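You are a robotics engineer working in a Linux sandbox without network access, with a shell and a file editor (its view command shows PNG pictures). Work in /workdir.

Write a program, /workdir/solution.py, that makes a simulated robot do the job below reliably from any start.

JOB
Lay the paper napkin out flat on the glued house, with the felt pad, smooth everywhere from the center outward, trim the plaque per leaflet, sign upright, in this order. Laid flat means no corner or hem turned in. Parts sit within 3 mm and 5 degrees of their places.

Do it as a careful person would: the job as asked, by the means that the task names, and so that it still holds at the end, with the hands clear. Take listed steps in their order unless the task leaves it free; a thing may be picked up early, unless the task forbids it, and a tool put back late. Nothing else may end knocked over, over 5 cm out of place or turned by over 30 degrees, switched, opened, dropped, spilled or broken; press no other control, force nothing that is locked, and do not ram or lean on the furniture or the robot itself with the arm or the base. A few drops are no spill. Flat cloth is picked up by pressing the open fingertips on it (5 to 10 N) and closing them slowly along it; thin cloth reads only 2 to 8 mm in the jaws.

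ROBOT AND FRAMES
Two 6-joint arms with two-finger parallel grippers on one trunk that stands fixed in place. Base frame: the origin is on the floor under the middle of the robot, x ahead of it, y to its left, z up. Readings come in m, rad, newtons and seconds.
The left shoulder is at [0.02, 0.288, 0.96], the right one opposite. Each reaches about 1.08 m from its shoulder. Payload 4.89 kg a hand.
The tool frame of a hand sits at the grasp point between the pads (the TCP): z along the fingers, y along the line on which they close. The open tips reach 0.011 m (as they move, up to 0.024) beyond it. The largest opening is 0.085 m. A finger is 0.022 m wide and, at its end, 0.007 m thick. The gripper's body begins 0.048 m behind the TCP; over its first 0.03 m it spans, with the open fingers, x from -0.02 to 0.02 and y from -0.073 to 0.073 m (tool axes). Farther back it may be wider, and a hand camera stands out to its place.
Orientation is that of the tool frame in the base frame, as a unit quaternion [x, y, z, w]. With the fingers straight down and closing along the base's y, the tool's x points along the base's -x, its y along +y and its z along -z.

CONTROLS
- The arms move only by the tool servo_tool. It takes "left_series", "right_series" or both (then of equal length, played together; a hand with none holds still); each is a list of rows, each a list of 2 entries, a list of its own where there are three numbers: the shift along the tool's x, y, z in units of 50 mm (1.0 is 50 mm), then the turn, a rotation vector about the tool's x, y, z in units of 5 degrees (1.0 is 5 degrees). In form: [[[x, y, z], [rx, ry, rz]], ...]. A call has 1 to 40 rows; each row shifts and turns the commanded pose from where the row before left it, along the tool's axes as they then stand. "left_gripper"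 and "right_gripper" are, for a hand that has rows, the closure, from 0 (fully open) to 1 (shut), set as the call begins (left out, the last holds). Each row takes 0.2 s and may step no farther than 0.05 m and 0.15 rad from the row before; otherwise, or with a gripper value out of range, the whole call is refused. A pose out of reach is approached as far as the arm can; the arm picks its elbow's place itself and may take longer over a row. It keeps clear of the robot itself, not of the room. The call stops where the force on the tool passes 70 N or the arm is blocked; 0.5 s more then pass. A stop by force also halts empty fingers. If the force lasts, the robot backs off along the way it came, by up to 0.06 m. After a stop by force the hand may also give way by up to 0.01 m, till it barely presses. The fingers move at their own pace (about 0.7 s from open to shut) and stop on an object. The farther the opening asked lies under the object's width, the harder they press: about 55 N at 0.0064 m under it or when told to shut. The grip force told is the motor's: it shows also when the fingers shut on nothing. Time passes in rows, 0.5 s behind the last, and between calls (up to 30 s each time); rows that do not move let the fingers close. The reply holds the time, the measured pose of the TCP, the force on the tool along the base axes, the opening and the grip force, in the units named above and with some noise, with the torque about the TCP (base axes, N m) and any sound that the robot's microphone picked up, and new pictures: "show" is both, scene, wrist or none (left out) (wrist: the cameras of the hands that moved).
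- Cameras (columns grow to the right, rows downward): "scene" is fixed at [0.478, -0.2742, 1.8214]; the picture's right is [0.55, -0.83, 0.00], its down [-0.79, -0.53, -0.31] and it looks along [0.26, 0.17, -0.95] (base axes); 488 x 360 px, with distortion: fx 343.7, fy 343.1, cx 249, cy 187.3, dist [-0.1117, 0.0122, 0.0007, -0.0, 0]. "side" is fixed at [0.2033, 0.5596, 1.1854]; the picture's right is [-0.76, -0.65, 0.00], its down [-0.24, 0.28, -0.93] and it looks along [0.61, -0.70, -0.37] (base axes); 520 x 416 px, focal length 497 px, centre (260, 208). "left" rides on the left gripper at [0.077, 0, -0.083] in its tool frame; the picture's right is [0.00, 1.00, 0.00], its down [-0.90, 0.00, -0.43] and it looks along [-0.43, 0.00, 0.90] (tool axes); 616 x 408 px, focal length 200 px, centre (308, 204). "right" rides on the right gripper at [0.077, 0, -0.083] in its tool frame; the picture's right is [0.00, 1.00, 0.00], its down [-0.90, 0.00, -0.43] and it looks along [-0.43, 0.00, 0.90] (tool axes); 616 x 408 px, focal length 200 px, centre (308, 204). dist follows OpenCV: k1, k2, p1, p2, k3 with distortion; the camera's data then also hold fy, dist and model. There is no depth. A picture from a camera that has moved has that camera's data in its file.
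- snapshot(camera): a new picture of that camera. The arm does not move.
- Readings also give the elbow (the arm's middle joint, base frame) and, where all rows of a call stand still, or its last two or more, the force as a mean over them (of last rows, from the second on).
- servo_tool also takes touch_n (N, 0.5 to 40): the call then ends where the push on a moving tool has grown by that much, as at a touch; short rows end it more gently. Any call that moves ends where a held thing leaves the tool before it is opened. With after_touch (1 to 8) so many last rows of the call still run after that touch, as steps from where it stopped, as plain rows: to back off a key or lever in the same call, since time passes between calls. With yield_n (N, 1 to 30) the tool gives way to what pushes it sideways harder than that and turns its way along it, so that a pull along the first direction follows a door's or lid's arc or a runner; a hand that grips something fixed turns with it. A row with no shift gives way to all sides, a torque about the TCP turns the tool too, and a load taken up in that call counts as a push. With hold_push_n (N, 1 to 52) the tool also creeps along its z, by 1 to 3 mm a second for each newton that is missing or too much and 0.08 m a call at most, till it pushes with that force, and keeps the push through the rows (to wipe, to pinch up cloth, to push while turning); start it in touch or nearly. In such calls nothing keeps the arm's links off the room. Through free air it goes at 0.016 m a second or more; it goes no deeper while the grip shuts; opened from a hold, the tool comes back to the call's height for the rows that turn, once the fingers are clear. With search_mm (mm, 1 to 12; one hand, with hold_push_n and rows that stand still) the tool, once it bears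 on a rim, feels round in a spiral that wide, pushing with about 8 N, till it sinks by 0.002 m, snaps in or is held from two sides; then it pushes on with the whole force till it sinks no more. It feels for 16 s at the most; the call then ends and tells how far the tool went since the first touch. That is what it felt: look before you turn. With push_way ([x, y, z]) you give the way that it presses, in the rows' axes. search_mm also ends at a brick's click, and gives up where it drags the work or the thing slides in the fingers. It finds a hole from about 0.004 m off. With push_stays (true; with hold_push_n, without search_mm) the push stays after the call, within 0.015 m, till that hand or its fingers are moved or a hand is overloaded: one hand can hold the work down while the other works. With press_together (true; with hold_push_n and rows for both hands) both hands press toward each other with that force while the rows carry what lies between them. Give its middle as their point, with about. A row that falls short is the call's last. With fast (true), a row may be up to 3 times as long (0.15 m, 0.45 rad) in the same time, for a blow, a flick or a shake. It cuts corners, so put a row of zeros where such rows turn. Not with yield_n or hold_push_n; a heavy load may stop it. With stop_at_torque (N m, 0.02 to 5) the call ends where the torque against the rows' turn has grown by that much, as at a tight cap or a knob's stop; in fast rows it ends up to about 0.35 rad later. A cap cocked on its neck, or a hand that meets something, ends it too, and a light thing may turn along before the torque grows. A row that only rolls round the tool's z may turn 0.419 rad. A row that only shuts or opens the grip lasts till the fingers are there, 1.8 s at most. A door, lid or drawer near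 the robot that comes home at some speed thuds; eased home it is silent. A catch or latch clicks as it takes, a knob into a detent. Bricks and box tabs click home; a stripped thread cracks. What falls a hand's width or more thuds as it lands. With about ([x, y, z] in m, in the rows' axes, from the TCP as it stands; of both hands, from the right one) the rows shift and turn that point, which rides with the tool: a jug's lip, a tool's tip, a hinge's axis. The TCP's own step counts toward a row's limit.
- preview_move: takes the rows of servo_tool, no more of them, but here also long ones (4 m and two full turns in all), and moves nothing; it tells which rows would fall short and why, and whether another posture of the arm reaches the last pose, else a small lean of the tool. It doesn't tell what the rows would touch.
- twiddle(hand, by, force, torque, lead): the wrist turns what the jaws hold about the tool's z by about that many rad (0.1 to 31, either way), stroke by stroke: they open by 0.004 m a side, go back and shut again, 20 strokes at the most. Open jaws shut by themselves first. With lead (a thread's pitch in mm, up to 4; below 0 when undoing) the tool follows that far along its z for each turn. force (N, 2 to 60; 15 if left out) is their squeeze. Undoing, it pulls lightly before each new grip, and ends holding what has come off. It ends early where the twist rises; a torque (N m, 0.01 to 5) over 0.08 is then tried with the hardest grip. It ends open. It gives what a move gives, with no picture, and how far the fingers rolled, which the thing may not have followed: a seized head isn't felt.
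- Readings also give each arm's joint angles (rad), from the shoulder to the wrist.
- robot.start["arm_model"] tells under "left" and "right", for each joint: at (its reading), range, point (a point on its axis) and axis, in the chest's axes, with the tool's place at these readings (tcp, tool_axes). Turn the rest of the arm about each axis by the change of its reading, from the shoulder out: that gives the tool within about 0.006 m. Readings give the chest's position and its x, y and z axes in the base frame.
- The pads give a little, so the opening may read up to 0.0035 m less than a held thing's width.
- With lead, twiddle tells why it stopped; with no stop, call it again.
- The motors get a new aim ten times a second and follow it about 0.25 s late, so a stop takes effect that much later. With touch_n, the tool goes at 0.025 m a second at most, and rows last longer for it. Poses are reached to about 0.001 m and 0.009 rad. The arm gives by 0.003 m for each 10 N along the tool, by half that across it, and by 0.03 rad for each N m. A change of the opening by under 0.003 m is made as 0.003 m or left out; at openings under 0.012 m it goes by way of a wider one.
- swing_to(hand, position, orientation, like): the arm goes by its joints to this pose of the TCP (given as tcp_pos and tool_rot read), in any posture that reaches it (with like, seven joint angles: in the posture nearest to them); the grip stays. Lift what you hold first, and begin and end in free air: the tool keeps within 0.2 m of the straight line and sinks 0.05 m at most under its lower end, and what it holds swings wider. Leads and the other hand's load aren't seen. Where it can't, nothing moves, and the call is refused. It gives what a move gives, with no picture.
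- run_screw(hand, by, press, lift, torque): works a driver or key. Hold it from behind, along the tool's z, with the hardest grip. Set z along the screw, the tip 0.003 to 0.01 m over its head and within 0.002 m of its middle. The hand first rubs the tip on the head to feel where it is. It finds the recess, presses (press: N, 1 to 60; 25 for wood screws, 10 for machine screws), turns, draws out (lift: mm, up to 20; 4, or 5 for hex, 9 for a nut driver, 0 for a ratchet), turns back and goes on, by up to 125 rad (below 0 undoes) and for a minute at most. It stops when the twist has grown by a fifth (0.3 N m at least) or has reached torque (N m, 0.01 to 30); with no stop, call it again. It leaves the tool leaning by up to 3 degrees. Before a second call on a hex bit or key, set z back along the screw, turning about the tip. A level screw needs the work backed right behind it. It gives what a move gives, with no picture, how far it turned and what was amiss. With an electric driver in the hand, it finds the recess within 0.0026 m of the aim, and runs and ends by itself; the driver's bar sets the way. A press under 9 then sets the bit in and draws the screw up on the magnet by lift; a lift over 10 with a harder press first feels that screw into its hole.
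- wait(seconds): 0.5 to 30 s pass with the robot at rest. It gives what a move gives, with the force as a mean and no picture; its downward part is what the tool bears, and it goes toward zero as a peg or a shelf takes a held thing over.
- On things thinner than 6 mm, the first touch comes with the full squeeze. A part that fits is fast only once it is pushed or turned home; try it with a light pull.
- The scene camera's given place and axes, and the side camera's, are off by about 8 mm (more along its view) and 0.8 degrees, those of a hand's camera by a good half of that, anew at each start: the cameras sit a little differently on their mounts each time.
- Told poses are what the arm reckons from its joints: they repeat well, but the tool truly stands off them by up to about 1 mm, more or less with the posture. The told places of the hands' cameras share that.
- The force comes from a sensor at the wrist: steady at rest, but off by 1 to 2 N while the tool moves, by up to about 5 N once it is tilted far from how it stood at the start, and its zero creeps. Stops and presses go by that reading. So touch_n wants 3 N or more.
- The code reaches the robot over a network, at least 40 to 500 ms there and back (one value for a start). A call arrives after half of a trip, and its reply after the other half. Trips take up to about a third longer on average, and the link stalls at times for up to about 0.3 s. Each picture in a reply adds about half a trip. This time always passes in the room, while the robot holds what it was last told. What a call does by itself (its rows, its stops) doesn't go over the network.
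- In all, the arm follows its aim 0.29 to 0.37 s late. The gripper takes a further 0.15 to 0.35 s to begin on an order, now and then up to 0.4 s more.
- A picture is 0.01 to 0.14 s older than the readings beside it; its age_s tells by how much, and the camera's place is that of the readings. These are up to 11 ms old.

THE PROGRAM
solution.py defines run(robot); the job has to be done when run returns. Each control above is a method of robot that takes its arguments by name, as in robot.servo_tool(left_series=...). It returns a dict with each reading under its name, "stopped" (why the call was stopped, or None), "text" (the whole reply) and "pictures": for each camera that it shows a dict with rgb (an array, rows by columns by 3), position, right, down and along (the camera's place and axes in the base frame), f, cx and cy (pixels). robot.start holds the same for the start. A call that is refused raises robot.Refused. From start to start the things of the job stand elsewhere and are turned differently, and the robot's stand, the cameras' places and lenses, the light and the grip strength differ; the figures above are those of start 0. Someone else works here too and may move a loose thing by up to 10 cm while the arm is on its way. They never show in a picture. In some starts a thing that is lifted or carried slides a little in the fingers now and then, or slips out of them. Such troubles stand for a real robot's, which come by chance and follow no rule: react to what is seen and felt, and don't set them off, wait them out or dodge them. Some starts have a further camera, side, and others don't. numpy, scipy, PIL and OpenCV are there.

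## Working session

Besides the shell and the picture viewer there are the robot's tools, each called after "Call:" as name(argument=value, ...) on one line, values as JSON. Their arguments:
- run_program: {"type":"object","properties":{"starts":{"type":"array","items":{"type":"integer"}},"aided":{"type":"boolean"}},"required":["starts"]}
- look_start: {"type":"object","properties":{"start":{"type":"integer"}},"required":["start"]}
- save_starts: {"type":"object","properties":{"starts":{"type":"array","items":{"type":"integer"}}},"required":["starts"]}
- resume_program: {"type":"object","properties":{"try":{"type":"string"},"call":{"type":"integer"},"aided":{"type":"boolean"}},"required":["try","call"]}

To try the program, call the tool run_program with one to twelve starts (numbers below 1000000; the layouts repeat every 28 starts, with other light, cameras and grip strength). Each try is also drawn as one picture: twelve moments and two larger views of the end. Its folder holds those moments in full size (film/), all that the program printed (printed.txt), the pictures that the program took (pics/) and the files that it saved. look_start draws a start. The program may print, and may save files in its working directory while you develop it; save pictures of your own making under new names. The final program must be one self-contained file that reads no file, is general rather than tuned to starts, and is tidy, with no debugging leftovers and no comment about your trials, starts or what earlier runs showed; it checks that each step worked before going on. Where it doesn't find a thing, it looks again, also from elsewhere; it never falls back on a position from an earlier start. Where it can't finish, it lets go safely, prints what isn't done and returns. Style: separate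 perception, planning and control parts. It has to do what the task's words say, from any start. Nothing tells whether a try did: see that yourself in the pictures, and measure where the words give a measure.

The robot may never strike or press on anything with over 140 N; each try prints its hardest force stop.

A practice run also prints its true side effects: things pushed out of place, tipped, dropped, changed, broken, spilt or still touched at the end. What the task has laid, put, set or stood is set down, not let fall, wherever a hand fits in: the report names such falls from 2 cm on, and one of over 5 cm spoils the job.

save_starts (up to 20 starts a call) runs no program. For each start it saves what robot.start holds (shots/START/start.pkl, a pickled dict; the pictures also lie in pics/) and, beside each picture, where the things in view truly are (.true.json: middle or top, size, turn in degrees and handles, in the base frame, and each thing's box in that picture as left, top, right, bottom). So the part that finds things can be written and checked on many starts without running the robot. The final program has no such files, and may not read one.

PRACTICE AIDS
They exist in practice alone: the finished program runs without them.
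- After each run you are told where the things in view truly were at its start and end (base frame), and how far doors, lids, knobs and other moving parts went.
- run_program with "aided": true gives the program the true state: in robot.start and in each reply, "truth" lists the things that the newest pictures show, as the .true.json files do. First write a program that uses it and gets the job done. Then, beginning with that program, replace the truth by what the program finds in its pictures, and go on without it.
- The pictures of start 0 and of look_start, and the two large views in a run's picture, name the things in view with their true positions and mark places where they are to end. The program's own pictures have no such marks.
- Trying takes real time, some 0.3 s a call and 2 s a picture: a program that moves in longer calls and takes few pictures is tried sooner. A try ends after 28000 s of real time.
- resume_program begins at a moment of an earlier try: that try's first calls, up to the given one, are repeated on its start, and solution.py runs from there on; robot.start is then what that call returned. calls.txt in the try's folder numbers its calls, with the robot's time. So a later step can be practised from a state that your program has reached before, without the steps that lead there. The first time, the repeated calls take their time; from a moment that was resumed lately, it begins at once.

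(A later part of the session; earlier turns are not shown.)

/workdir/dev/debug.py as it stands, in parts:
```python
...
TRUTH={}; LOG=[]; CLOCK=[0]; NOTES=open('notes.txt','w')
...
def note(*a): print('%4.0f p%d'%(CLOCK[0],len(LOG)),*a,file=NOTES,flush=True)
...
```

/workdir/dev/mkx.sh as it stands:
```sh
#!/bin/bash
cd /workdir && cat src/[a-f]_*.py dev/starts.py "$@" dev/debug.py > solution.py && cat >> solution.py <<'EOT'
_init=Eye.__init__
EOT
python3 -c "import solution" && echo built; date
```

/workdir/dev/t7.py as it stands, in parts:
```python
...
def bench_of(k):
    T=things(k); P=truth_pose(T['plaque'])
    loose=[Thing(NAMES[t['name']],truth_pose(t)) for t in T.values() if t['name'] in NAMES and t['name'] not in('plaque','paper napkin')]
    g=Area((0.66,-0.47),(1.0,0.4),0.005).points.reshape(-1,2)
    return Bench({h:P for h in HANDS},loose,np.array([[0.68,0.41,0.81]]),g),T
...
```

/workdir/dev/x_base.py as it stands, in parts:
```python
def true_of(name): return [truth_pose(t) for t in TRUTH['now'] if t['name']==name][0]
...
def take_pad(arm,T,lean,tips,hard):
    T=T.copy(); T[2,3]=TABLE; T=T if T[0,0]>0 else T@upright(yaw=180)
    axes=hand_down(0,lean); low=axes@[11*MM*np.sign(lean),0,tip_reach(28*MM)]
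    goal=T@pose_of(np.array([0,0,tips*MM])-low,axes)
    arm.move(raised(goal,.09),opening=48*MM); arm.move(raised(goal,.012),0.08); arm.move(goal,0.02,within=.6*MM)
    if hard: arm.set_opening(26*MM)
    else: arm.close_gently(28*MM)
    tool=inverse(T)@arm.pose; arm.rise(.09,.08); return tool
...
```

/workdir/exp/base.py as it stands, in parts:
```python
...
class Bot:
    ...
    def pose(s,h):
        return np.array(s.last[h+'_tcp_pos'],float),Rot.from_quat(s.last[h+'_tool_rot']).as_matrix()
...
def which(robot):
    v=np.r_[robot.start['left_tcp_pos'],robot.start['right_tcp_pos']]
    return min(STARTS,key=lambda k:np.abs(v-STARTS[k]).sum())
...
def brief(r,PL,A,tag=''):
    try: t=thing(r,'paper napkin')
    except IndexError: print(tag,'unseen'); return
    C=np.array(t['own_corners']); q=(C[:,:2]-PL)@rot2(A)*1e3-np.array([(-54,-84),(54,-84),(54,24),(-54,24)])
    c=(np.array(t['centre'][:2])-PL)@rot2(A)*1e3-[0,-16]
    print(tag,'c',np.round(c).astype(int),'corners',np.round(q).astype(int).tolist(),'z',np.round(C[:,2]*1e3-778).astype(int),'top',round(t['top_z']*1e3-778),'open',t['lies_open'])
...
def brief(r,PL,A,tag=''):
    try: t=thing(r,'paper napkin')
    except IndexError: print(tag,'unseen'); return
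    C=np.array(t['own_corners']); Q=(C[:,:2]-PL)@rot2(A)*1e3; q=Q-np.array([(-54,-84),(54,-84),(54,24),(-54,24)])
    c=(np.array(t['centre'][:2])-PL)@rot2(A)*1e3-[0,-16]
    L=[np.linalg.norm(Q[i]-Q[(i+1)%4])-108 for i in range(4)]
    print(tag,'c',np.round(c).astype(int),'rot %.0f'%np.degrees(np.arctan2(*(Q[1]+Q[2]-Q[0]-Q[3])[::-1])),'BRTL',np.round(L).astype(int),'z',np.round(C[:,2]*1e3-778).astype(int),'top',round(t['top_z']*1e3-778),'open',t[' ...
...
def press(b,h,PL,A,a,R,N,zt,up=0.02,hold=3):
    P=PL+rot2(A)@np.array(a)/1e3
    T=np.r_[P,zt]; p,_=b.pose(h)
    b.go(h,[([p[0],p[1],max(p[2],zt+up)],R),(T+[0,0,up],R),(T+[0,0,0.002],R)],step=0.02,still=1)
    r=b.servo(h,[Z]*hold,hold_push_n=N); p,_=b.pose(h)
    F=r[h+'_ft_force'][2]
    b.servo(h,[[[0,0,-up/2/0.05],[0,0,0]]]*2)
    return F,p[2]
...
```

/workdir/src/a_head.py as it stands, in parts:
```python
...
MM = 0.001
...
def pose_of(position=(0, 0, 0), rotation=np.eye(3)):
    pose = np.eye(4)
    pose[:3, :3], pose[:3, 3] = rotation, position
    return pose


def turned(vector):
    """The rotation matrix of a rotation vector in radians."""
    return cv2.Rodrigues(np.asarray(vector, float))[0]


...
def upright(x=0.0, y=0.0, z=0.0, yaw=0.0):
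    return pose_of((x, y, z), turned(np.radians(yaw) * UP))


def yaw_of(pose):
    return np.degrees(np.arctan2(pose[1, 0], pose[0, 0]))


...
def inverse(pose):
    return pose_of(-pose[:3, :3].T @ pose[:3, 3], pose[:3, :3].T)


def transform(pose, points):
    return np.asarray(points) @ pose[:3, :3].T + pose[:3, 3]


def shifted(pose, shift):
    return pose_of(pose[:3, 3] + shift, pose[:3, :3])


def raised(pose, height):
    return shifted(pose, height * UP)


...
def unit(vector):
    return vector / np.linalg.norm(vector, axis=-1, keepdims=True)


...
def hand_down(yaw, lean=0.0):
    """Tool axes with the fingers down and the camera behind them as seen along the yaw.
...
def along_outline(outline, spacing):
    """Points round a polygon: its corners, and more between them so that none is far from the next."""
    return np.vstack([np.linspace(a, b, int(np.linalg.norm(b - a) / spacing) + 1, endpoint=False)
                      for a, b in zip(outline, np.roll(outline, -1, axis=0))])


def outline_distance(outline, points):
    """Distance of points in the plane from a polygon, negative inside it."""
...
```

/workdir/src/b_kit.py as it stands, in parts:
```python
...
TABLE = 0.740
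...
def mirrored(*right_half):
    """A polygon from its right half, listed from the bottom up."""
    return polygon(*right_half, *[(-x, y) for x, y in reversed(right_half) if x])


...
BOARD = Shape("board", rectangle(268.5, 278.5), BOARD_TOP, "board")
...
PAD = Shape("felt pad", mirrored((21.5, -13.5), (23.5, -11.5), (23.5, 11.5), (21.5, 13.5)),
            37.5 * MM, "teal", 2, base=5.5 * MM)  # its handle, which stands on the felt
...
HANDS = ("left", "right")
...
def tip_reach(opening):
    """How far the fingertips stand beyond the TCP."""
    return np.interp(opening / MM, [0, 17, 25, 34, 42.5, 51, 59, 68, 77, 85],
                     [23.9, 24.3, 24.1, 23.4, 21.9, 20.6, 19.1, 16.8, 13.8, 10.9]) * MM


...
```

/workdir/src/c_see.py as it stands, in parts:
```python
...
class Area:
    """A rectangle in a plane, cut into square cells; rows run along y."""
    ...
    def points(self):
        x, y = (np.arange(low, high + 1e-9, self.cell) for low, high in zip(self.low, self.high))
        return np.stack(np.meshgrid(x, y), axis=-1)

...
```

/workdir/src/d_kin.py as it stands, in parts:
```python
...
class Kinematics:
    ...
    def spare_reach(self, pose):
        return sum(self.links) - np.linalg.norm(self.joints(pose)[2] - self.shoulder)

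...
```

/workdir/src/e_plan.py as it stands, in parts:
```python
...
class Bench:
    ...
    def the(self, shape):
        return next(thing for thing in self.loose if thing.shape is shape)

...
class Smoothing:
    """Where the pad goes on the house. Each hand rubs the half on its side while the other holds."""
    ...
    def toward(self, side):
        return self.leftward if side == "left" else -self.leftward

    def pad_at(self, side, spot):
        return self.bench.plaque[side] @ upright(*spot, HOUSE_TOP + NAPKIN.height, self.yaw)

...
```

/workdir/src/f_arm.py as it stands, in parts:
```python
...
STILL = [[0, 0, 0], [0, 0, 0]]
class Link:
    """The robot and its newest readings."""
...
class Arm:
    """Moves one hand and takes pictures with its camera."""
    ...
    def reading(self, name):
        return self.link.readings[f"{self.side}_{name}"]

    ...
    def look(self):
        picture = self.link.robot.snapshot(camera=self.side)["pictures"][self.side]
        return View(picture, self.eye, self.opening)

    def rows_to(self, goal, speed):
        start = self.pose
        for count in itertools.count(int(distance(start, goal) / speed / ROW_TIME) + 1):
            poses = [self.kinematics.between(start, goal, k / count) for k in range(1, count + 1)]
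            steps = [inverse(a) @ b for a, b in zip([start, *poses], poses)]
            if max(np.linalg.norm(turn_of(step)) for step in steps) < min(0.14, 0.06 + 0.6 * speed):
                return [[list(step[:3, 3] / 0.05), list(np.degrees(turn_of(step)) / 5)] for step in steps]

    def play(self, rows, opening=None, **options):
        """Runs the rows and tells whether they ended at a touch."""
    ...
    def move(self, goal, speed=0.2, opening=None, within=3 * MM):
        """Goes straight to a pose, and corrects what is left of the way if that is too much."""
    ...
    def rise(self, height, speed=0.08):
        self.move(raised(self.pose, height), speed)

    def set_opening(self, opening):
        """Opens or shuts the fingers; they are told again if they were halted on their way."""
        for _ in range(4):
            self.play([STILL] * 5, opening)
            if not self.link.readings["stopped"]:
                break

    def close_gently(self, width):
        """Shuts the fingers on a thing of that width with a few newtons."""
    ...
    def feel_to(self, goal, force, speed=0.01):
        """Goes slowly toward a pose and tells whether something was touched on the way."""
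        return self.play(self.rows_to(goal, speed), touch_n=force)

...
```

```bash
cd /workdir && cat > dev/x_grip.py <<'E'
VAR={3:[(0,4.8,0),(0,4.8,26),(16,4.8,0),(16,4.8,26),(-16,4.8,0),(24,4.8,0),(0,6,0),(0,7.5,0)],
     5:[(16,4.8,0),(16,4.8,26),(8,4.8,0),(-24,4.8,0),(0,6.5,0),(16,6.5,0),(0,10,0),(0,10,26)]}
def corners(): return np.array([t for t in TRUTH['now'] if t['name']=='paper napkin'][0]['own_corners'])*1e3
def grip_try(robot,grips):
    link=Link(robot); L=Arm(link,'left'); T=true_of('felt pad'); home=corners().mean(0)[:2]
    tool=take_pad(L,T,0,4.8,0); at=lambda xy,h=0: upright(*(xy+[15,0])*MM,TABLE+.5*MM+h*MM)@tool
    L.move(at(home,60),.12)
    for lean,tips,g in grips:
        L.look(); c=corners().mean(0)[:2]; L.move(at(c,4),.05); L.feel_to(at(c,0.3),3); L.set_opening(.040); L.look()
        P=true_of('felt pad'); P=P if P[0,0]>0 else P@upright(yaw=180); P[2,3]=TABLE+.5*MM
        axes=hand_down(0,lean); low=axes@[11*MM*np.sign(lean),0,tip_reach(28*MM)]; G=P@pose_of(np.array([0,0,tips*MM])-low,axes)
        L.move(raised(G,.004),.03); L.move(G,.01,within=.4*MM); L.set_opening(g*MM)
        tool=inverse(P)@L.pose; out=['dz%.1f w%.1f'%((L.pose-G)[2,3]*1e3,L.opening*1e3)]; L.rise(.02); L.look(); n=corners(); out.append('re%s'%(n.mean(0)[:2]-c)); c=n
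        for k in range(4):
            goal=at(c.mean(0)[:2]); L.move(raised(goal,.012),.05); L.move(raised(goal,.003),.05); L.press(4,1.4); z=(L.pose-goal)[2,3]*1e3; f=L.reading('finger_force'); L.rise(.02); L.look(); n=corners()
            d=(n-c).mean(0)[:2]; out.append('z%.1f %s'%(z,d)); c=n
            if np.linalg.norm(d)>4: break
        note((lean,tips,g),'f%.0f'%f,' | '.join(out),'top%.0f'%(c[:,2].max()-740))
        if c[:,2].max()>752 or np.linalg.norm(c.mean(0)[:2]-home)>35: return
def run(robot):
    k=which(robot); grip_try(robot,VAR[k])
E
dev/mkx.sh dev/x_base.py dev/x_grip.py
```

```text
built
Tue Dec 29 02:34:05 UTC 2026
```

Call:
run_program(starts=[3,5], aided=true)

```text
start 3: the program ran to its end; ended at 277 s after 182 calls; force stops 0; side effects: none; picture: runs/058_start3/film.png
truly, at the start (base frame, m): paper napkin middle [0.732, 0.222, 0.741], its own corners [[0.664, 0.276, 0.74], [0.664, 0.168, 0.74], [0.772, 0.168, 0.74], [0.773, 0.276, 0.741]], 100% lying open; glued house top [0.765, 0.014, 0.778], turned -89.0 degrees; felt pad middle [0.902, 0.368, 0.759], turned 14.0 degrees; plaque middle [0.777, 0.014, 0.759], turned -89.0 degrees; roof slat middle [0.832, -0.328, 0.756], turned 160.0 degrees; roof slat middle [0.716, -0.399, 0.756], turned -58.0 degrees; chimney middle [0.67, -0.194, 0.755], turned 4.0 degrees; flat tree middle [0.771, -0.221, 0.753], turned -179.0 degrees; flat tree middle [0.929, -0.195, 0.753], turned -35.0 degrees; star middle [0.84, -0.427, 0.75], turned 75.0 degrees; snowflake disc middle [0.64, 0.355, 0.75], turned 94.0 degrees; noel sign middle [0.682, -0.489, 0.75], turned 178.0 degrees; gold tree middle [0.677, 0.407, 0.772], turned 180.0 degrees
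truly, at the end (base frame, m): paper napkin middle [0.743, 0.182, 0.75], its own corners [[0.668, 0.224, 0.74], [0.684, 0.151, 0.754], [0.788, 0.141, 0.771], [0.776, 0.236, 0.741]], 95% lying open; glued house top [0.765, 0.014, 0.778], turned -89.0 degrees; felt pad middle [0.742, 0.206, 0.778], turned 0.0 degrees; plaque middle [0.777, 0.014, 0.759], turned -89.0 degrees; roof slat middle [0.832, -0.328, 0.756], turned 160.0 degrees; roof slat middle [0.716, -0.399, 0.756], turned -58.0 degrees; chimney middle [0.67, -0.194, 0.755], turned 4.0 degrees; flat tree middle [0.771, -0.221, 0.753], turned -179.0 degrees; flat tree middle [0.929, -0.195, 0.753], turned -35.0 degrees; star middle [0.84, -0.427, 0.75], turned 75.0 degrees; snowflake disc middle [0.64, 0.355, 0.75], turned 94.0 degrees; noel sign middle [0.682, -0.489, 0.75], turned 178.0 degrees; gold tree middle [0.677, 0.407, 0.772], turned 180.0 degrees; tiny house middle [0.677, 0.475, 0.773], turned -84.0 degrees; white tray middle [0.84, 0.525, 0.751], turned -90.0 degrees; favor base middle [0.675, 0.58, 0.753], turned -90.0 degrees

start 5: the program ran to its end; ended at 142 s after 117 calls; force stops 0; side effects: none; picture: runs/058_start5/film.png
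truly, at the start (base frame, m): paper napkin middle [0.732, 0.222, 0.741], its own corners [[0.664, 0.276, 0.74], [0.664, 0.168, 0.74], [0.772, 0.168, 0.74], [0.773, 0.276, 0.741]], 100% lying open; glued house top [0.753, 0.012, 0.778], turned -92.0 degrees; felt pad middle [0.85, 0.346, 0.759], turned 143.0 degrees; plaque middle [0.765, 0.012, 0.759], turned -92.0 degrees; roof slat middle [0.633, -0.208, 0.756], turned -87.0 degrees; roof slat middle [0.778, -0.456, 0.756], turned -169.0 degrees; chimney middle [0.709, -0.346, 0.755], turned -44.0 degrees; flat tree middle [0.773, -0.193, 0.753], turned -178.0 degrees; flat tree middle [0.883, -0.365, 0.753], turned 95.0 degrees; star middle [0.885, -0.197, 0.75], turned -171.0 degrees; snowflake disc middle [0.726, 0.334, 0.75], turned 167.0 degrees; noel sign middle [0.692, -0.2, 0.75], turned -87.0 degrees; gold tree middle [0.677, 0.407, 0.772], turned 180.0 degrees; tiny house middle [0.677, 0.475, 0.773], turned -84.0 degrees
truly, at the end (base frame, m): paper napkin middle [0.716, 0.185, 0.747], its own corners [[0.632, 0.207, 0.74], [0.683, 0.141, 0.758], [0.774, 0.151, 0.754], [0.733, 0.247, 0.741]], 100% lying open; glued house top [0.753, 0.012, 0.778], turned -92.0 degrees; felt pad middle [0.72, 0.213, 0.778], turned 180.0 degrees; plaque middle [0.765, 0.012, 0.759], turned -92.0 degrees; roof slat middle [0.633, -0.208, 0.756], turned -87.0 degrees; roof slat middle [0.778, -0.456, 0.756], turned -169.0 degrees; chimney middle [0.709, -0.346, 0.755], turned -44.0 degrees; flat tree middle [0.773, -0.193, 0.753], turned -178.0 degrees; flat tree middle [0.883, -0.365, 0.753], turned 95.0 degrees; star middle [0.885, -0.197, 0.75], turned -171.0 degrees; snowflake disc middle [0.726, 0.334, 0.75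], turned 167.0 degrees; noel sign middle [0.692, -0.2, 0.75], turned -87.0 degrees; gold tree middle [0.677, 0.407, 0.772], turned 180.0 degrees; tiny house middle [0.677, 0.475, 0.773], turned -84.0 degrees; white tray middle [0.84, 0.525, 0.751], turned -90.0 degrees; favor base middle [0.675, 0.58, 0.753], turned -90.0 degrees
```

```bash
cd /workdir; for d in runs/058*; do echo $d; grep -v gentle $d/notes.txt | cut -c9-190; tail -1 $d/printed.txt; done
```

```text
runs/058_start3
(0, 4.8, 0) f38 dz0.6 w27.9 | re[-0.2  0.2] | z-0.1 [-0.2  5.2] top1
(0, 4.8, 26) f18 dz0.0 w27.9 | re[0.  0.5] | z-0.4 [0. 0.] | z-0.1 [ 12.2 -17.8] top1
 (16, 4.8, 0) f39 dz0.1 w27.9 | re[0. 1.] | z0.0 [ 0.  -0.5] | z-0.1 [ 0.  -0.5] | z-0.2 [0.  0.5] | z-0.2 [0.  0.2] top1
 (16, 4.8, 26) f18 dz-0.2 w27.9 | re[ 0.5 -1.2] | z-0.1 [-3.8 -5. ] top1
 (-16, 4.8, 0) f39 dz-0.2 w27.9 | re[-0.2  0. ] | z-0.2 [0. 0.] | z-0.1 [0. 0.] | z-0.3 [0. 0.] | z0.1 [0.5 0. ] top1
 (24, 4.8, 0) f39 dz0.2 w27.9 | re[0. 1.] | z0.0 [0. 0.] | z0.0 [0. 0.] | z0.0 [0. 0.] | z-0.1 [ 0.  -0.2] top1
 (0, 6, 0) f39 dz-0.7 w27.9 | re[0.  0.2] | z-0.2 [0. 0.] | z-0.1 [  2.  -17.8] top31
runs/058_start5
(16, 4.8, 0) f34 dz-0.5 w28.0 | re[-0.2 -1. ] | z-0.1 [-12.   16.2] top1
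(16, 4.8, 26) f20 dz1.3 w28.0 | re[-0.2 -0.8] | z0.0 [0. 0.] | z-0.4 [ -1.  -22.5] top2
 (8, 4.8, 0) f34 dz-0.1 w28.0 | re[0.  0.8] | z0.0 [ 0.5 -4.8] top4
 (-24, 4.8, 0) f35 dz-0.2 w28.0 | re[-0.5  1. ] | z-0.3 [0. 0.] | z-0.1 [0.  0.2] | z0.0 [0. 0.] | z-0.1 [0.2 0.2] top1
 (0, 6.5, 0) f35 dz0.2 w28.0 | re[-0.2  0.2] | z-0.1 [0. 0.] | z-0.1 [  0.8 -25.2] top18
```

```bash
cd /workdir && cat > dev/x_tilt.py <<'E'
A=[(2,0),(-2,0),(1,0),(-1,0),(4,0),(-4,0),(8,0),(-8,0)]; B=[(0,2),(0,-2),(0,5),(0,-5),(0,10),(0,-10)]
VAR={3:A+B+A+B,5:B+A[::-1]+B+A}
def corners(): return np.array([t for t in TRUTH['now'] if t['name']=='paper napkin'][0]['own_corners'])*1e3
def tilt_try(robot,tilts_):
    link=Link(robot); L=Arm(link,'left'); T=true_of('felt pad'); home=corners().mean(0)[:2]
    tool=take_pad(L,T,0,6,1); z=TABLE+.5*MM; Y=upright(yaw=-90)
    c=corners(); L.move(upright(*home*MM+[.015,0],z+.06)@Y@tool,.12); L.look(); c=corners()
    for rx,ry in tilts_:
        rot=turned(np.radians([rx,ry,0])); lift=abs(rot[2,0])*.025+abs(rot[2,1])*.015
        goal=upright(*c.mean(0)[:2]*MM+[.015,0],z+lift)@Y@pose_of((0,0,0),rot)@tool
        L.move(raised(goal,.02),.1,within=.6*MM); L.move(raised(goal,.003),.05); L.press(4,1.0); dz=(L.pose-goal)[2,3]*1e3; L.rise(.03); L.look(); n=corners()
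        note((rx,ry),'z%.1f'%dz,'moved',(n-c).mean(0)[:2]@Y[:2,:2],'max%.0f'%abs(n-c)[:,:2].max(),'z%.0f'%(n[:,2].max()-z*1e3)); c=n
        if c[:,2].max()>765 or np.linalg.norm(c.mean(0)[:2]-home)>70: return
def run(robot):
    k=which(robot); tilt_try(robot,VAR[k])
E
dev/mkx.sh dev/x_base.py dev/x_tilt.py
```

```text
built
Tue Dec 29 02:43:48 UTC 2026
```

Call:
run_program(starts=[3,5], aided=true)

```text
start 3: the program ran to its end; ended at 39 s after 22 calls; force stops 0; side effects: none; picture: runs/059_start3/film.png
truly, at the start (base frame, m): paper napkin middle [0.732, 0.222, 0.741], its own corners [[0.664, 0.276, 0.74], [0.664, 0.168, 0.74], [0.772, 0.168, 0.74], [0.773, 0.276, 0.741]], 100% lying open; glued house top [0.765, 0.014, 0.778], turned -89.0 degrees; felt pad middle [0.902, 0.368, 0.759], turned 14.0 degrees; plaque middle [0.777, 0.014, 0.759], turned -89.0 degrees; roof slat middle [0.832, -0.328, 0.756], turned 160.0 degrees; roof slat middle [0.716, -0.399, 0.756], turned -58.0 degrees; chimney middle [0.67, -0.194, 0.755], turned 4.0 degrees; flat tree middle [0.771, -0.221, 0.753], turned -179.0 degrees; flat tree middle [0.929, -0.195, 0.753], turned -35.0 degrees; star middle [0.84, -0.427, 0.75], turned 75.0 degrees; snowflake disc middle [0.64, 0.355, 0.75], turned 94.0 degrees; noel sign middle [0.682, -0.489, 0.75], turned 178.0 degrees; gold tree middle [0.677, 0.407, 0.772], turned 180.0 degrees
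truly, at the end (base frame, m): paper napkin middle [0.778, 0.217, 0.752], its own corners [[0.724, 0.274, 0.763], [0.733, 0.173, 0.764], [0.781, 0.176, 0.779], [0.823, 0.248, 0.743]], 73% lying open; glued house top [0.765, 0.014, 0.778], turned -89.0 degrees; felt pad middle [0.733, 0.222, 0.788], turned -90.0 degrees; plaque middle [0.777, 0.014, 0.759], turned -89.0 degrees; roof slat middle [0.832, -0.328, 0.756], turned 160.0 degrees; roof slat middle [0.716, -0.399, 0.756], turned -58.0 degrees; chimney middle [0.67, -0.194, 0.755], turned 4.0 degrees; flat tree middle [0.771, -0.221, 0.753], turned -179.0 degrees; flat tree middle [0.929, -0.195, 0.753], turned -35.0 degrees; star middle [0.84, -0.427, 0.75], turned 75.0 degrees; snowflake disc middle [0.64, 0.355, 0.75], turned 94.0 degrees; noel sign middle [0.682, -0.489, 0.75], turned 178.0 degrees; gold tree middle [0.677, 0.407, 0.772], turned 180.0 degrees; tiny house middle [0.677, 0.475, 0.773], turned -84.0 degrees; white tray middle [0.84, 0.525, 0.751], turned -90.0 degrees; favor base middle [0.675, 0.58, 0.753], turned -90.0 degrees

start 5: the program ran to its end; ended at 67 s after 54 calls; force stops 0; side effects: none; picture: runs/059_start5/film.png
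truly, at the start (base frame, m): paper napkin middle [0.732, 0.222, 0.741], its own corners [[0.664, 0.276, 0.74], [0.664, 0.168, 0.74], [0.772, 0.168, 0.74], [0.773, 0.276, 0.741]], 100% lying open; glued house top [0.753, 0.012, 0.778], turned -92.0 degrees; felt pad middle [0.85, 0.346, 0.759], turned 143.0 degrees; plaque middle [0.765, 0.012, 0.759], turned -92.0 degrees; roof slat middle [0.633, -0.208, 0.756], turned -87.0 degrees; roof slat middle [0.778, -0.456, 0.756], turned -169.0 degrees; chimney middle [0.709, -0.346, 0.755], turned -44.0 degrees; flat tree middle [0.773, -0.193, 0.753], turned -178.0 degrees; flat tree middle [0.883, -0.365, 0.753], turned 95.0 degrees; star middle [0.885, -0.197, 0.75], turned -171.0 degrees; snowflake disc middle [0.726, 0.334, 0.75], turned 167.0 degrees; noel sign middle [0.692, -0.2, 0.75], turned -87.0 degrees; gold tree middle [0.677, 0.407, 0.772], turned 180.0 degrees; tiny house middle [0.677, 0.475, 0.773], turned -84.0 degrees
truly, at the end (base frame, m): paper napkin middle [0.805, 0.221, 0.744], its own corners [[0.733, 0.269, 0.745], [0.745, 0.161, 0.74], [0.844, 0.174, 0.76], [0.842, 0.277, 0.743]], 100% lying open; glued house top [0.753, 0.012, 0.778], turned -92.0 degrees; felt pad middle [0.783, 0.221, 0.79], turned 90.0 degrees; plaque middle [0.765, 0.012, 0.759], turned -92.0 degrees; roof slat middle [0.633, -0.208, 0.756], turned -87.0 degrees; roof slat middle [0.778, -0.456, 0.756], turned -169.0 degrees; chimney middle [0.709, -0.346, 0.755], turned -44.0 degrees; flat tree middle [0.773, -0.193, 0.753], turned -178.0 degrees; flat tree middle [0.883, -0.365, 0.753], turned 95.0 degrees; star middle [0.885, -0.197, 0.75], turned -171.0 degrees; snowflake disc middle [0.726, 0.334, 0.75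], turned 167.0 degrees; noel sign middle [0.692, -0.2, 0.75], turned -87.0 degrees; gold tree middle [0.677, 0.407, 0.772], turned 180.0 degrees; tiny house middle [0.677, 0.475, 0.773], turned -84.0 degrees; white tray middle [0.84, 0.525, 0.751], turned -90.0 degrees; favor base middle [0.675, 0.58, 0.753], turned -90.0 degrees
```

```bash
cd /workdir; for d in runs/059*; do echo $d; cut -d' ' -f3- $d/notes.txt | cut -c1-100; tail -1 $d/printed.txt; done
```

```text
runs/059_start3
28 p2 (2, 0) z-0.2 moved [ 0.2 -1. ] max1 z1
38 p3 (-2, 0) z-0.5 moved [ 4. 48.] max70 z39
runs/059_start5
22 p2 (0, 2) z-0.6 moved [1.8 6.5] max9 z1
30 p3 (0, -2) z-0.6 moved [-2.  13.5] max19 z1
37 p4 (0, 5) z-0.4 moved [ 2.3 10.2] max14 z1
45 p5 (0, -5) z-0.6 moved [-1.5  7. ] max11 z1
51 p6 (0, 10) z-0.7 moved [1. 3.] max4 z2
59 p7 (0, -10) z-0.5 moved [-0.7  6.8] max11 z2
67 p8 (-8, 0) z-0.4 moved [ 1.  25.8] max28 z20
```

```bash
cd /workdir && cat > dev/x_pad.py <<'E'
def run(robot):
    link=Link(robot); L=Arm(link,'left'); T=true_of('felt pad')
    for lean in (2,4,6,-4,0,3):
        L.look(); T=true_of('felt pad'); T[2,3]=TABLE; T=T if T[0,0]>0 else T@upright(yaw=180)
        axes=hand_down(0,lean); low=axes@[11*MM*np.sign(lean),0,tip_reach(28*MM)]; G=T@pose_of(np.array([0,0,4.8*MM])-low,axes)
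        L.move(raised(G,.06),opening=44*MM); L.move(raised(G,.012),0.08); L.move(G,0.02,within=.5*MM); L.close_gently(28*MM); out=['f%.1f'%L.reading('finger_force')]
        for N in (3,4,5,6,7,8,9):
            L.press(N,2.0); out.append('%dN z%.1f w%.1f'%(N,(L.pose-G)[2,3]*1e3,L.opening*1e3))
            if L.opening>29*MM: break
        note(lean,' | '.join(out)); L.rise(1.5*MM,.01); L.set_opening(44*MM); L.rise(.06)
    L.rise(.05); d=unit(np.array([1,-.3,0])); S=L.kinematics.shoulder
    for spare in (20,14,10,7,5,3,1,-2):
        r=min(np.arange(.8,1,.0002),key=lambda r:abs(L.kinematics.spare_reach(pose_of([*(S+r*d)[:2],.85],hand_down(0)))-spare*MM)); G=pose_of([*(S+r*d)[:2],.85],hand_down(0))
        t=CLOCK[0]; L.play(L.rows_to(G,.1 if spare==20 else .022)+[STILL]); note(spare,'r%.4f'%r,brief(inverse(G)@L.pose),'%.1fs'%(CLOCK[0]-t),L.reading('joint angles')[3],L.link.readings['stopped'])
E
dev/mkx.sh dev/x_base.py dev/x_pad.py
```

```text
built
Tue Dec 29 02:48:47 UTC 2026
```

Call:
run_program(starts=[8], aided=true)

```text
start 8: the program ran to its end; ended at 202 s after 94 calls; force stops 0; side effects: none; picture: runs/060_start8/film.png
truly, at the start (base frame, m): paper napkin middle [0.732, 0.222, 0.741], its own corners [[0.664, 0.276, 0.74], [0.664, 0.168, 0.74], [0.772, 0.168, 0.74], [0.773, 0.276, 0.741]], 100% lying open; glued house top [0.775, 0.0, 0.778], turned -90.0 degrees; felt pad middle [0.786, 0.362, 0.759], turned -101.0 degrees; plaque middle [0.787, 0.0, 0.759], turned -90.0 degrees; roof slat middle [0.937, -0.246, 0.756], turned 132.0 degrees; roof slat middle [0.867, -0.412, 0.756], turned -168.0 degrees; chimney middle [0.724, -0.301, 0.755], turned -180.0 degrees; flat tree middle [0.774, -0.197, 0.753],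 turned 175.0 degrees; flat tree middle [0.785, -0.304, 0.753], turned -1.0 degrees; star middle [0.647, -0.288, 0.75], turned -20.0 degrees; snowflake disc middle [0.907, 0.202, 0.75], turned -117.0 degrees; noel sign middle [0.679, -0.18, 0.75], turned -20.0 degrees; gold tree middle [0.677, 0.407, 0.772], turned 180.0 degrees; tiny house middle [0.677, 0.475, 0.773], turned -84.0 degrees
truly, at the end (base frame, m): paper napkin middle [0.732, 0.222, 0.741], its own corners [[0.664, 0.276, 0.74], [0.664, 0.168, 0.74], [0.772, 0.168, 0.74], [0.773, 0.276, 0.741]], 100% lying open; glued house top [0.775, 0.0, 0.778], turned -90.0 degrees; felt pad middle [0.785, 0.362, 0.759], turned -101.0 degrees; plaque middle [0.787, 0.0, 0.759], turned -90.0 degrees; roof slat middle [0.937, -0.246, 0.756], turned 132.0 degrees; roof slat middle [0.867, -0.412, 0.756], turned -168.0 degrees; chimney middle [0.724, -0.301, 0.755], turned -180.0 degrees; flat tree middle [0.774, -0.197, 0.753], turned 175.0 degrees; flat tree middle [0.785, -0.304, 0.753], turned -1.0 degrees; star middle [0.647, -0.288, 0.75], turned -20.0 degrees; snowflake disc middle [0.907, 0.202, 0.75], turned -117.0 degrees; noel sign middle [0.679, -0.18, 0.75], turned -20.0 degrees; leaflet middle [1.093, 0.061, 0.873], turned -96.0 degrees; gold tree middle [0.677, 0.407, 0.772], turned 180.0 degrees; white tray middle [0.84, 0.525, 0.751], turned -90.0 degrees; tiny house middle [0.677, 0.475, 0.773], turned -84.0 degrees
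```

```bash
cd /workdir; for d in runs/060*; do echo $d; grep -v gentle $d/notes.txt | cut -c9-190; tail -1 $d/printed.txt; done
```

```text
runs/060_start8
2 f1.9 | 3N z-0.4 w28.2 | 4N z-2.1 w29.1
4 f2.0 | 3N z-0.7 w28.2 | 4N z-0.8 w28.2 | 5N z-0.8 w28.2 | 6N z-0.8 w28.2 | 7N z-0.8 w28.2 | 8N z-0.8 w28.2 | 9N z-0.9 w28.2
6 f3.9 | 3N z-0.6 w28.2 | 4N z-2.5 w30.1
-4 f4.8 | 3N z-0.2 w28.2 | 4N z-0.2 w28.2 | 5N z-0.2 w28.2 | 6N z-0.2 w28.2 | 7N z-0.2 w28.2 | 8N z-0.4 w28.2 | 9N z-0.4 w28.2
0 f4.2 | 3N z-0.1 w28.2 | 4N z-0.2 w28.2 | 5N z-0.2 w28.2 | 6N z-0.3 w28.2 | 7N z-0.3 w28.2 | 8N z-0.3 w28.2 | 9N z-0.3 w28.2
3 f4.0 | 3N z-0.2 w28.2 | 4N z-0.3 w28.2 | 5N z-0.3 w28.2 | 6N z-0.5 w28.2 | 7N z-0.5 w28.2 | 8N z-0.8 w28.2 | 9N z-0.8 w28.2
20 r0.8962 (-0.2 -0.1 0.7 | 0.0 -0.2 -0.1) 3.8s 0.452 None
14 r0.9022 (0.2 -0.2 -0.2 | 0.0 -0.2 -0.1) 1.5s 0.387 None
10 r0.9062 (-0.2 0.6 -0.2 | -0.3 0.3 -0.1) 1.4s 0.283 None
7 r0.9092 (0.6 -0.5 1.0 | 0.1 0.2 0.5) 1.4s 0.248 None
5 r0.9112 (-0.8 -0.3 -0.5 | 0.0 -0.3 -0.1) 1.3s 0.225 None
3 r0.9132 (0.6 0.1 0.1 | 0.1 0.2 -0.1) 1.6s 0.171 None
1 r0.9152 (-0.5 0.3 -0.1 | 0.0 -0.3 -0.1) 1.3s 0.134 None
-2 r0.9182 (1.3 0.1 0.1 | 0.0 -0.3 -0.1) 1.6s 0.079 None
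```

```bash
cd /workdir && cat > dev/t13.py <<'E'
exec(open('dev/t7.py').read().split("if __name__")[0])
tool=pose_of((0,0,4.8*MM+tip_reach(28*MM)),hand_down(0))
def need(B,RIM,s):
    sm=Smoothing(B); worst=9
    for e in along_outline(RIM,30*MM):
        lat=(e-sm.CENTRE)@sm.toward('left')
        sp={h:K[h].spare_reach(shifted(raised(sm.pad_at(h,e+max(8*MM-(e-sm.CENTRE)@sm.toward(h),0)*sm.toward(h))@tool,.015),[*s,0])) for h in HANDS}
        worst=min(worst,sp['left'] if lat>12*MM else sp['right'] if lat<-12*MM else max(sp.values()))
    return min(worst,K['left'].spare_reach(shifted(raised(sm.pad_at('left',sm.CENTRE)@tool,.04),[*s,0])))
grid=sorted(Area((-.06,-.03),(0,.04),.003).points.reshape(-1,2),key=np.linalg.norm)
for k in range(28):
    B,T=bench_of(k); P=B.plaque['left']; out=''
    for RIM in (Smoothing.RIM,mirrored((42,-66),(42,16),(0,63))):
        s=next((s for s in grid if need(B,RIM,s)>4*MM),None); out+=' need %4.0f shift %s'%(-need(B,RIM,(0,0))*1e3,s*1e3)
    pts=np.vstack([transform(t.pose,t.shape.top) for t in B.loose]); gap=lambda s: outline_distance(BOARD.outline,transform(inverse(shifted(P,[*s,0])),pts)[:,:2]).min()*1e3
    s=next(s for s in grid if need(B,Smoothing.RIM,s)>4*MM)
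    if s.any(): print(k,'P %.2f %.2f %4.0f'%(*P[:2,3],yaw_of(P)),out,'gap %.0f -> %.0f'%(gap((0,0)),gap(s)),'pad spare %.0f'%(1e3*K['left'].spare_reach(B.the(PAD).pose@tool)))
    else: print(k,'ok %.0f pad spare %.0f'%(need(B,Smoothing.RIM,(0,0))*1e3,1e3*K['left'].spare_reach(B.the(PAD).pose@tool)))
E
python3 dev/t13.py | sed 's/-\?0\.\( \|\]\)/0\1/g'
```

```text
0 P 0.82 -0.08  -92  need   28 shift [-30  12.] need   23 shift [-24.  15.] gap 37 -> 7 pad spare 153
1 P 0.81 -0.00  -95  need  -12 shift [ 0 0] need  -17 shift [ 0 0] gap 58 -> 58 pad spare 115
2 P 0.86 0.02    2  need   21 shift [-27.  -3.] need   15 shift [-24.  0] gap 30 -> 3 pad spare 78
3 P 0.78 0.01  -89  need  -40 shift [ 0 0] need  -45 shift [ 0 0] gap 33 -> 33 pad spare 82
4 P 0.81 -0.00  -91  need   -6 shift [ 0 0] need  -11 shift [ 0 0] gap 55 -> 55 pad spare 184
5 P 0.77 0.01  -92  need  -48 shift [ 0 0] need  -53 shift [ 0 0] gap 29 -> 29 pad spare 133
6 P 0.79 0.02  -91  need  -28 shift [ 0 0] need  -33 shift [ 0 0] gap 38 -> 38 pad spare 88
7 P 0.83 -0.11    2  need   40 shift [-39.  21.] need   40 shift [-36.  27.] gap 25 -> 48 pad spare 151
8 P 0.79 0.00  -90  need  -24 shift [ 0 0] need  -29 shift [ 0 0] gap 19 -> 19 pad spare 199
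9 P 0.85 -0.00  176  need   11 shift [-15.   3.] need    9 shift [-15.  0] gap 25 -> 10 pad spare 219
10 P 0.83 -0.01   86  need   21 shift [-24.   9.] need   14 shift [-18.   6.] gap 64 -> 72 pad spare 104
11 P 0.79 -0.04  -89  need  -16 shift [ 0 0] need  -20 shift [ 0 0] gap 35 -> 35 pad spare 73
12 P 0.80 0.01  -94  need  -17 shift [ 0 0] need  -22 shift [ 0 0] gap 29 -> 29 pad spare 123
13 P 0.78 0.01  -86  need  -37 shift [ 0 0] need  -41 shift [ 0 0] gap 63 -> 63 pad spare 317
14 P 0.84 -0.03  -88  need   20 shift [-24.   6.] need   16 shift [-18.   9.] gap 34 -> 41 pad spare 85
15 P 0.86 -0.04  -90  need   39 shift [-39.  18.] need   34 shift [-36.  15.] gap 38 -> 56 pad spare 18
16 P 0.79 0.02  -90  need  -26 shift [ 0 0] need  -30 shift [ 0 0] gap 37 -> 37 pad spare 204
17 P 0.77 -0.03  -86  need  -46 shift [ 0 0] need  -50 shift [ 0 0] gap 33 -> 33 pad spare 135
18 P 0.79 0.00  -92  need  -26 shift [ 0 0] need  -31 shift [ 0 0] gap 19 -> 19 pad spare 63
19 P 0.82 0.00  -89  need    3 shift [-6.  6.] need   -2 shift [-3. 0] gap 40 -> 40 pad spare 60
20 P 0.82 0.01  -90  need   -3 shift [-3. 0] need   -9 shift [ 0 0] gap 53 -> 52 pad spare 81
21 P 0.80 0.01   85  need  -11 shift [ 0 0] need  -18 shift [ 0 0] gap 50 -> 50 pad spare 241
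22 P 0.78 0.01  -90  need  -33 shift [ 0 0] need  -39 shift [ 0 0] gap 31 -> 31 pad spare 318
23 P 0.80 -0.00  -85  need  -14 shift [ 0 0] need  -20 shift [ 0 0] gap 30 -> 30 pad spare 74
24 P 0.79 -0.04  -85  need  -30 shift [ 0 0] need  -34 shift [ 0 0] gap 21 -> 21 pad spare 112
25 P 0.85 -0.04  -90  need   36 shift [-36.  18.] need   32 shift [-33.  15.] gap 30 -> 16 pad spare 254
26 P 0.82 -0.01  -88  need    8 shift [-12.  -3.] need    2 shift [-6. -3.] gap 25 -> 13 pad spare 22
27 P 0.80 -0.00  -95  need  -20 shift [ 0 0] need  -25 shift [ 0 0] gap 38 -> 38 pad spare 94
```

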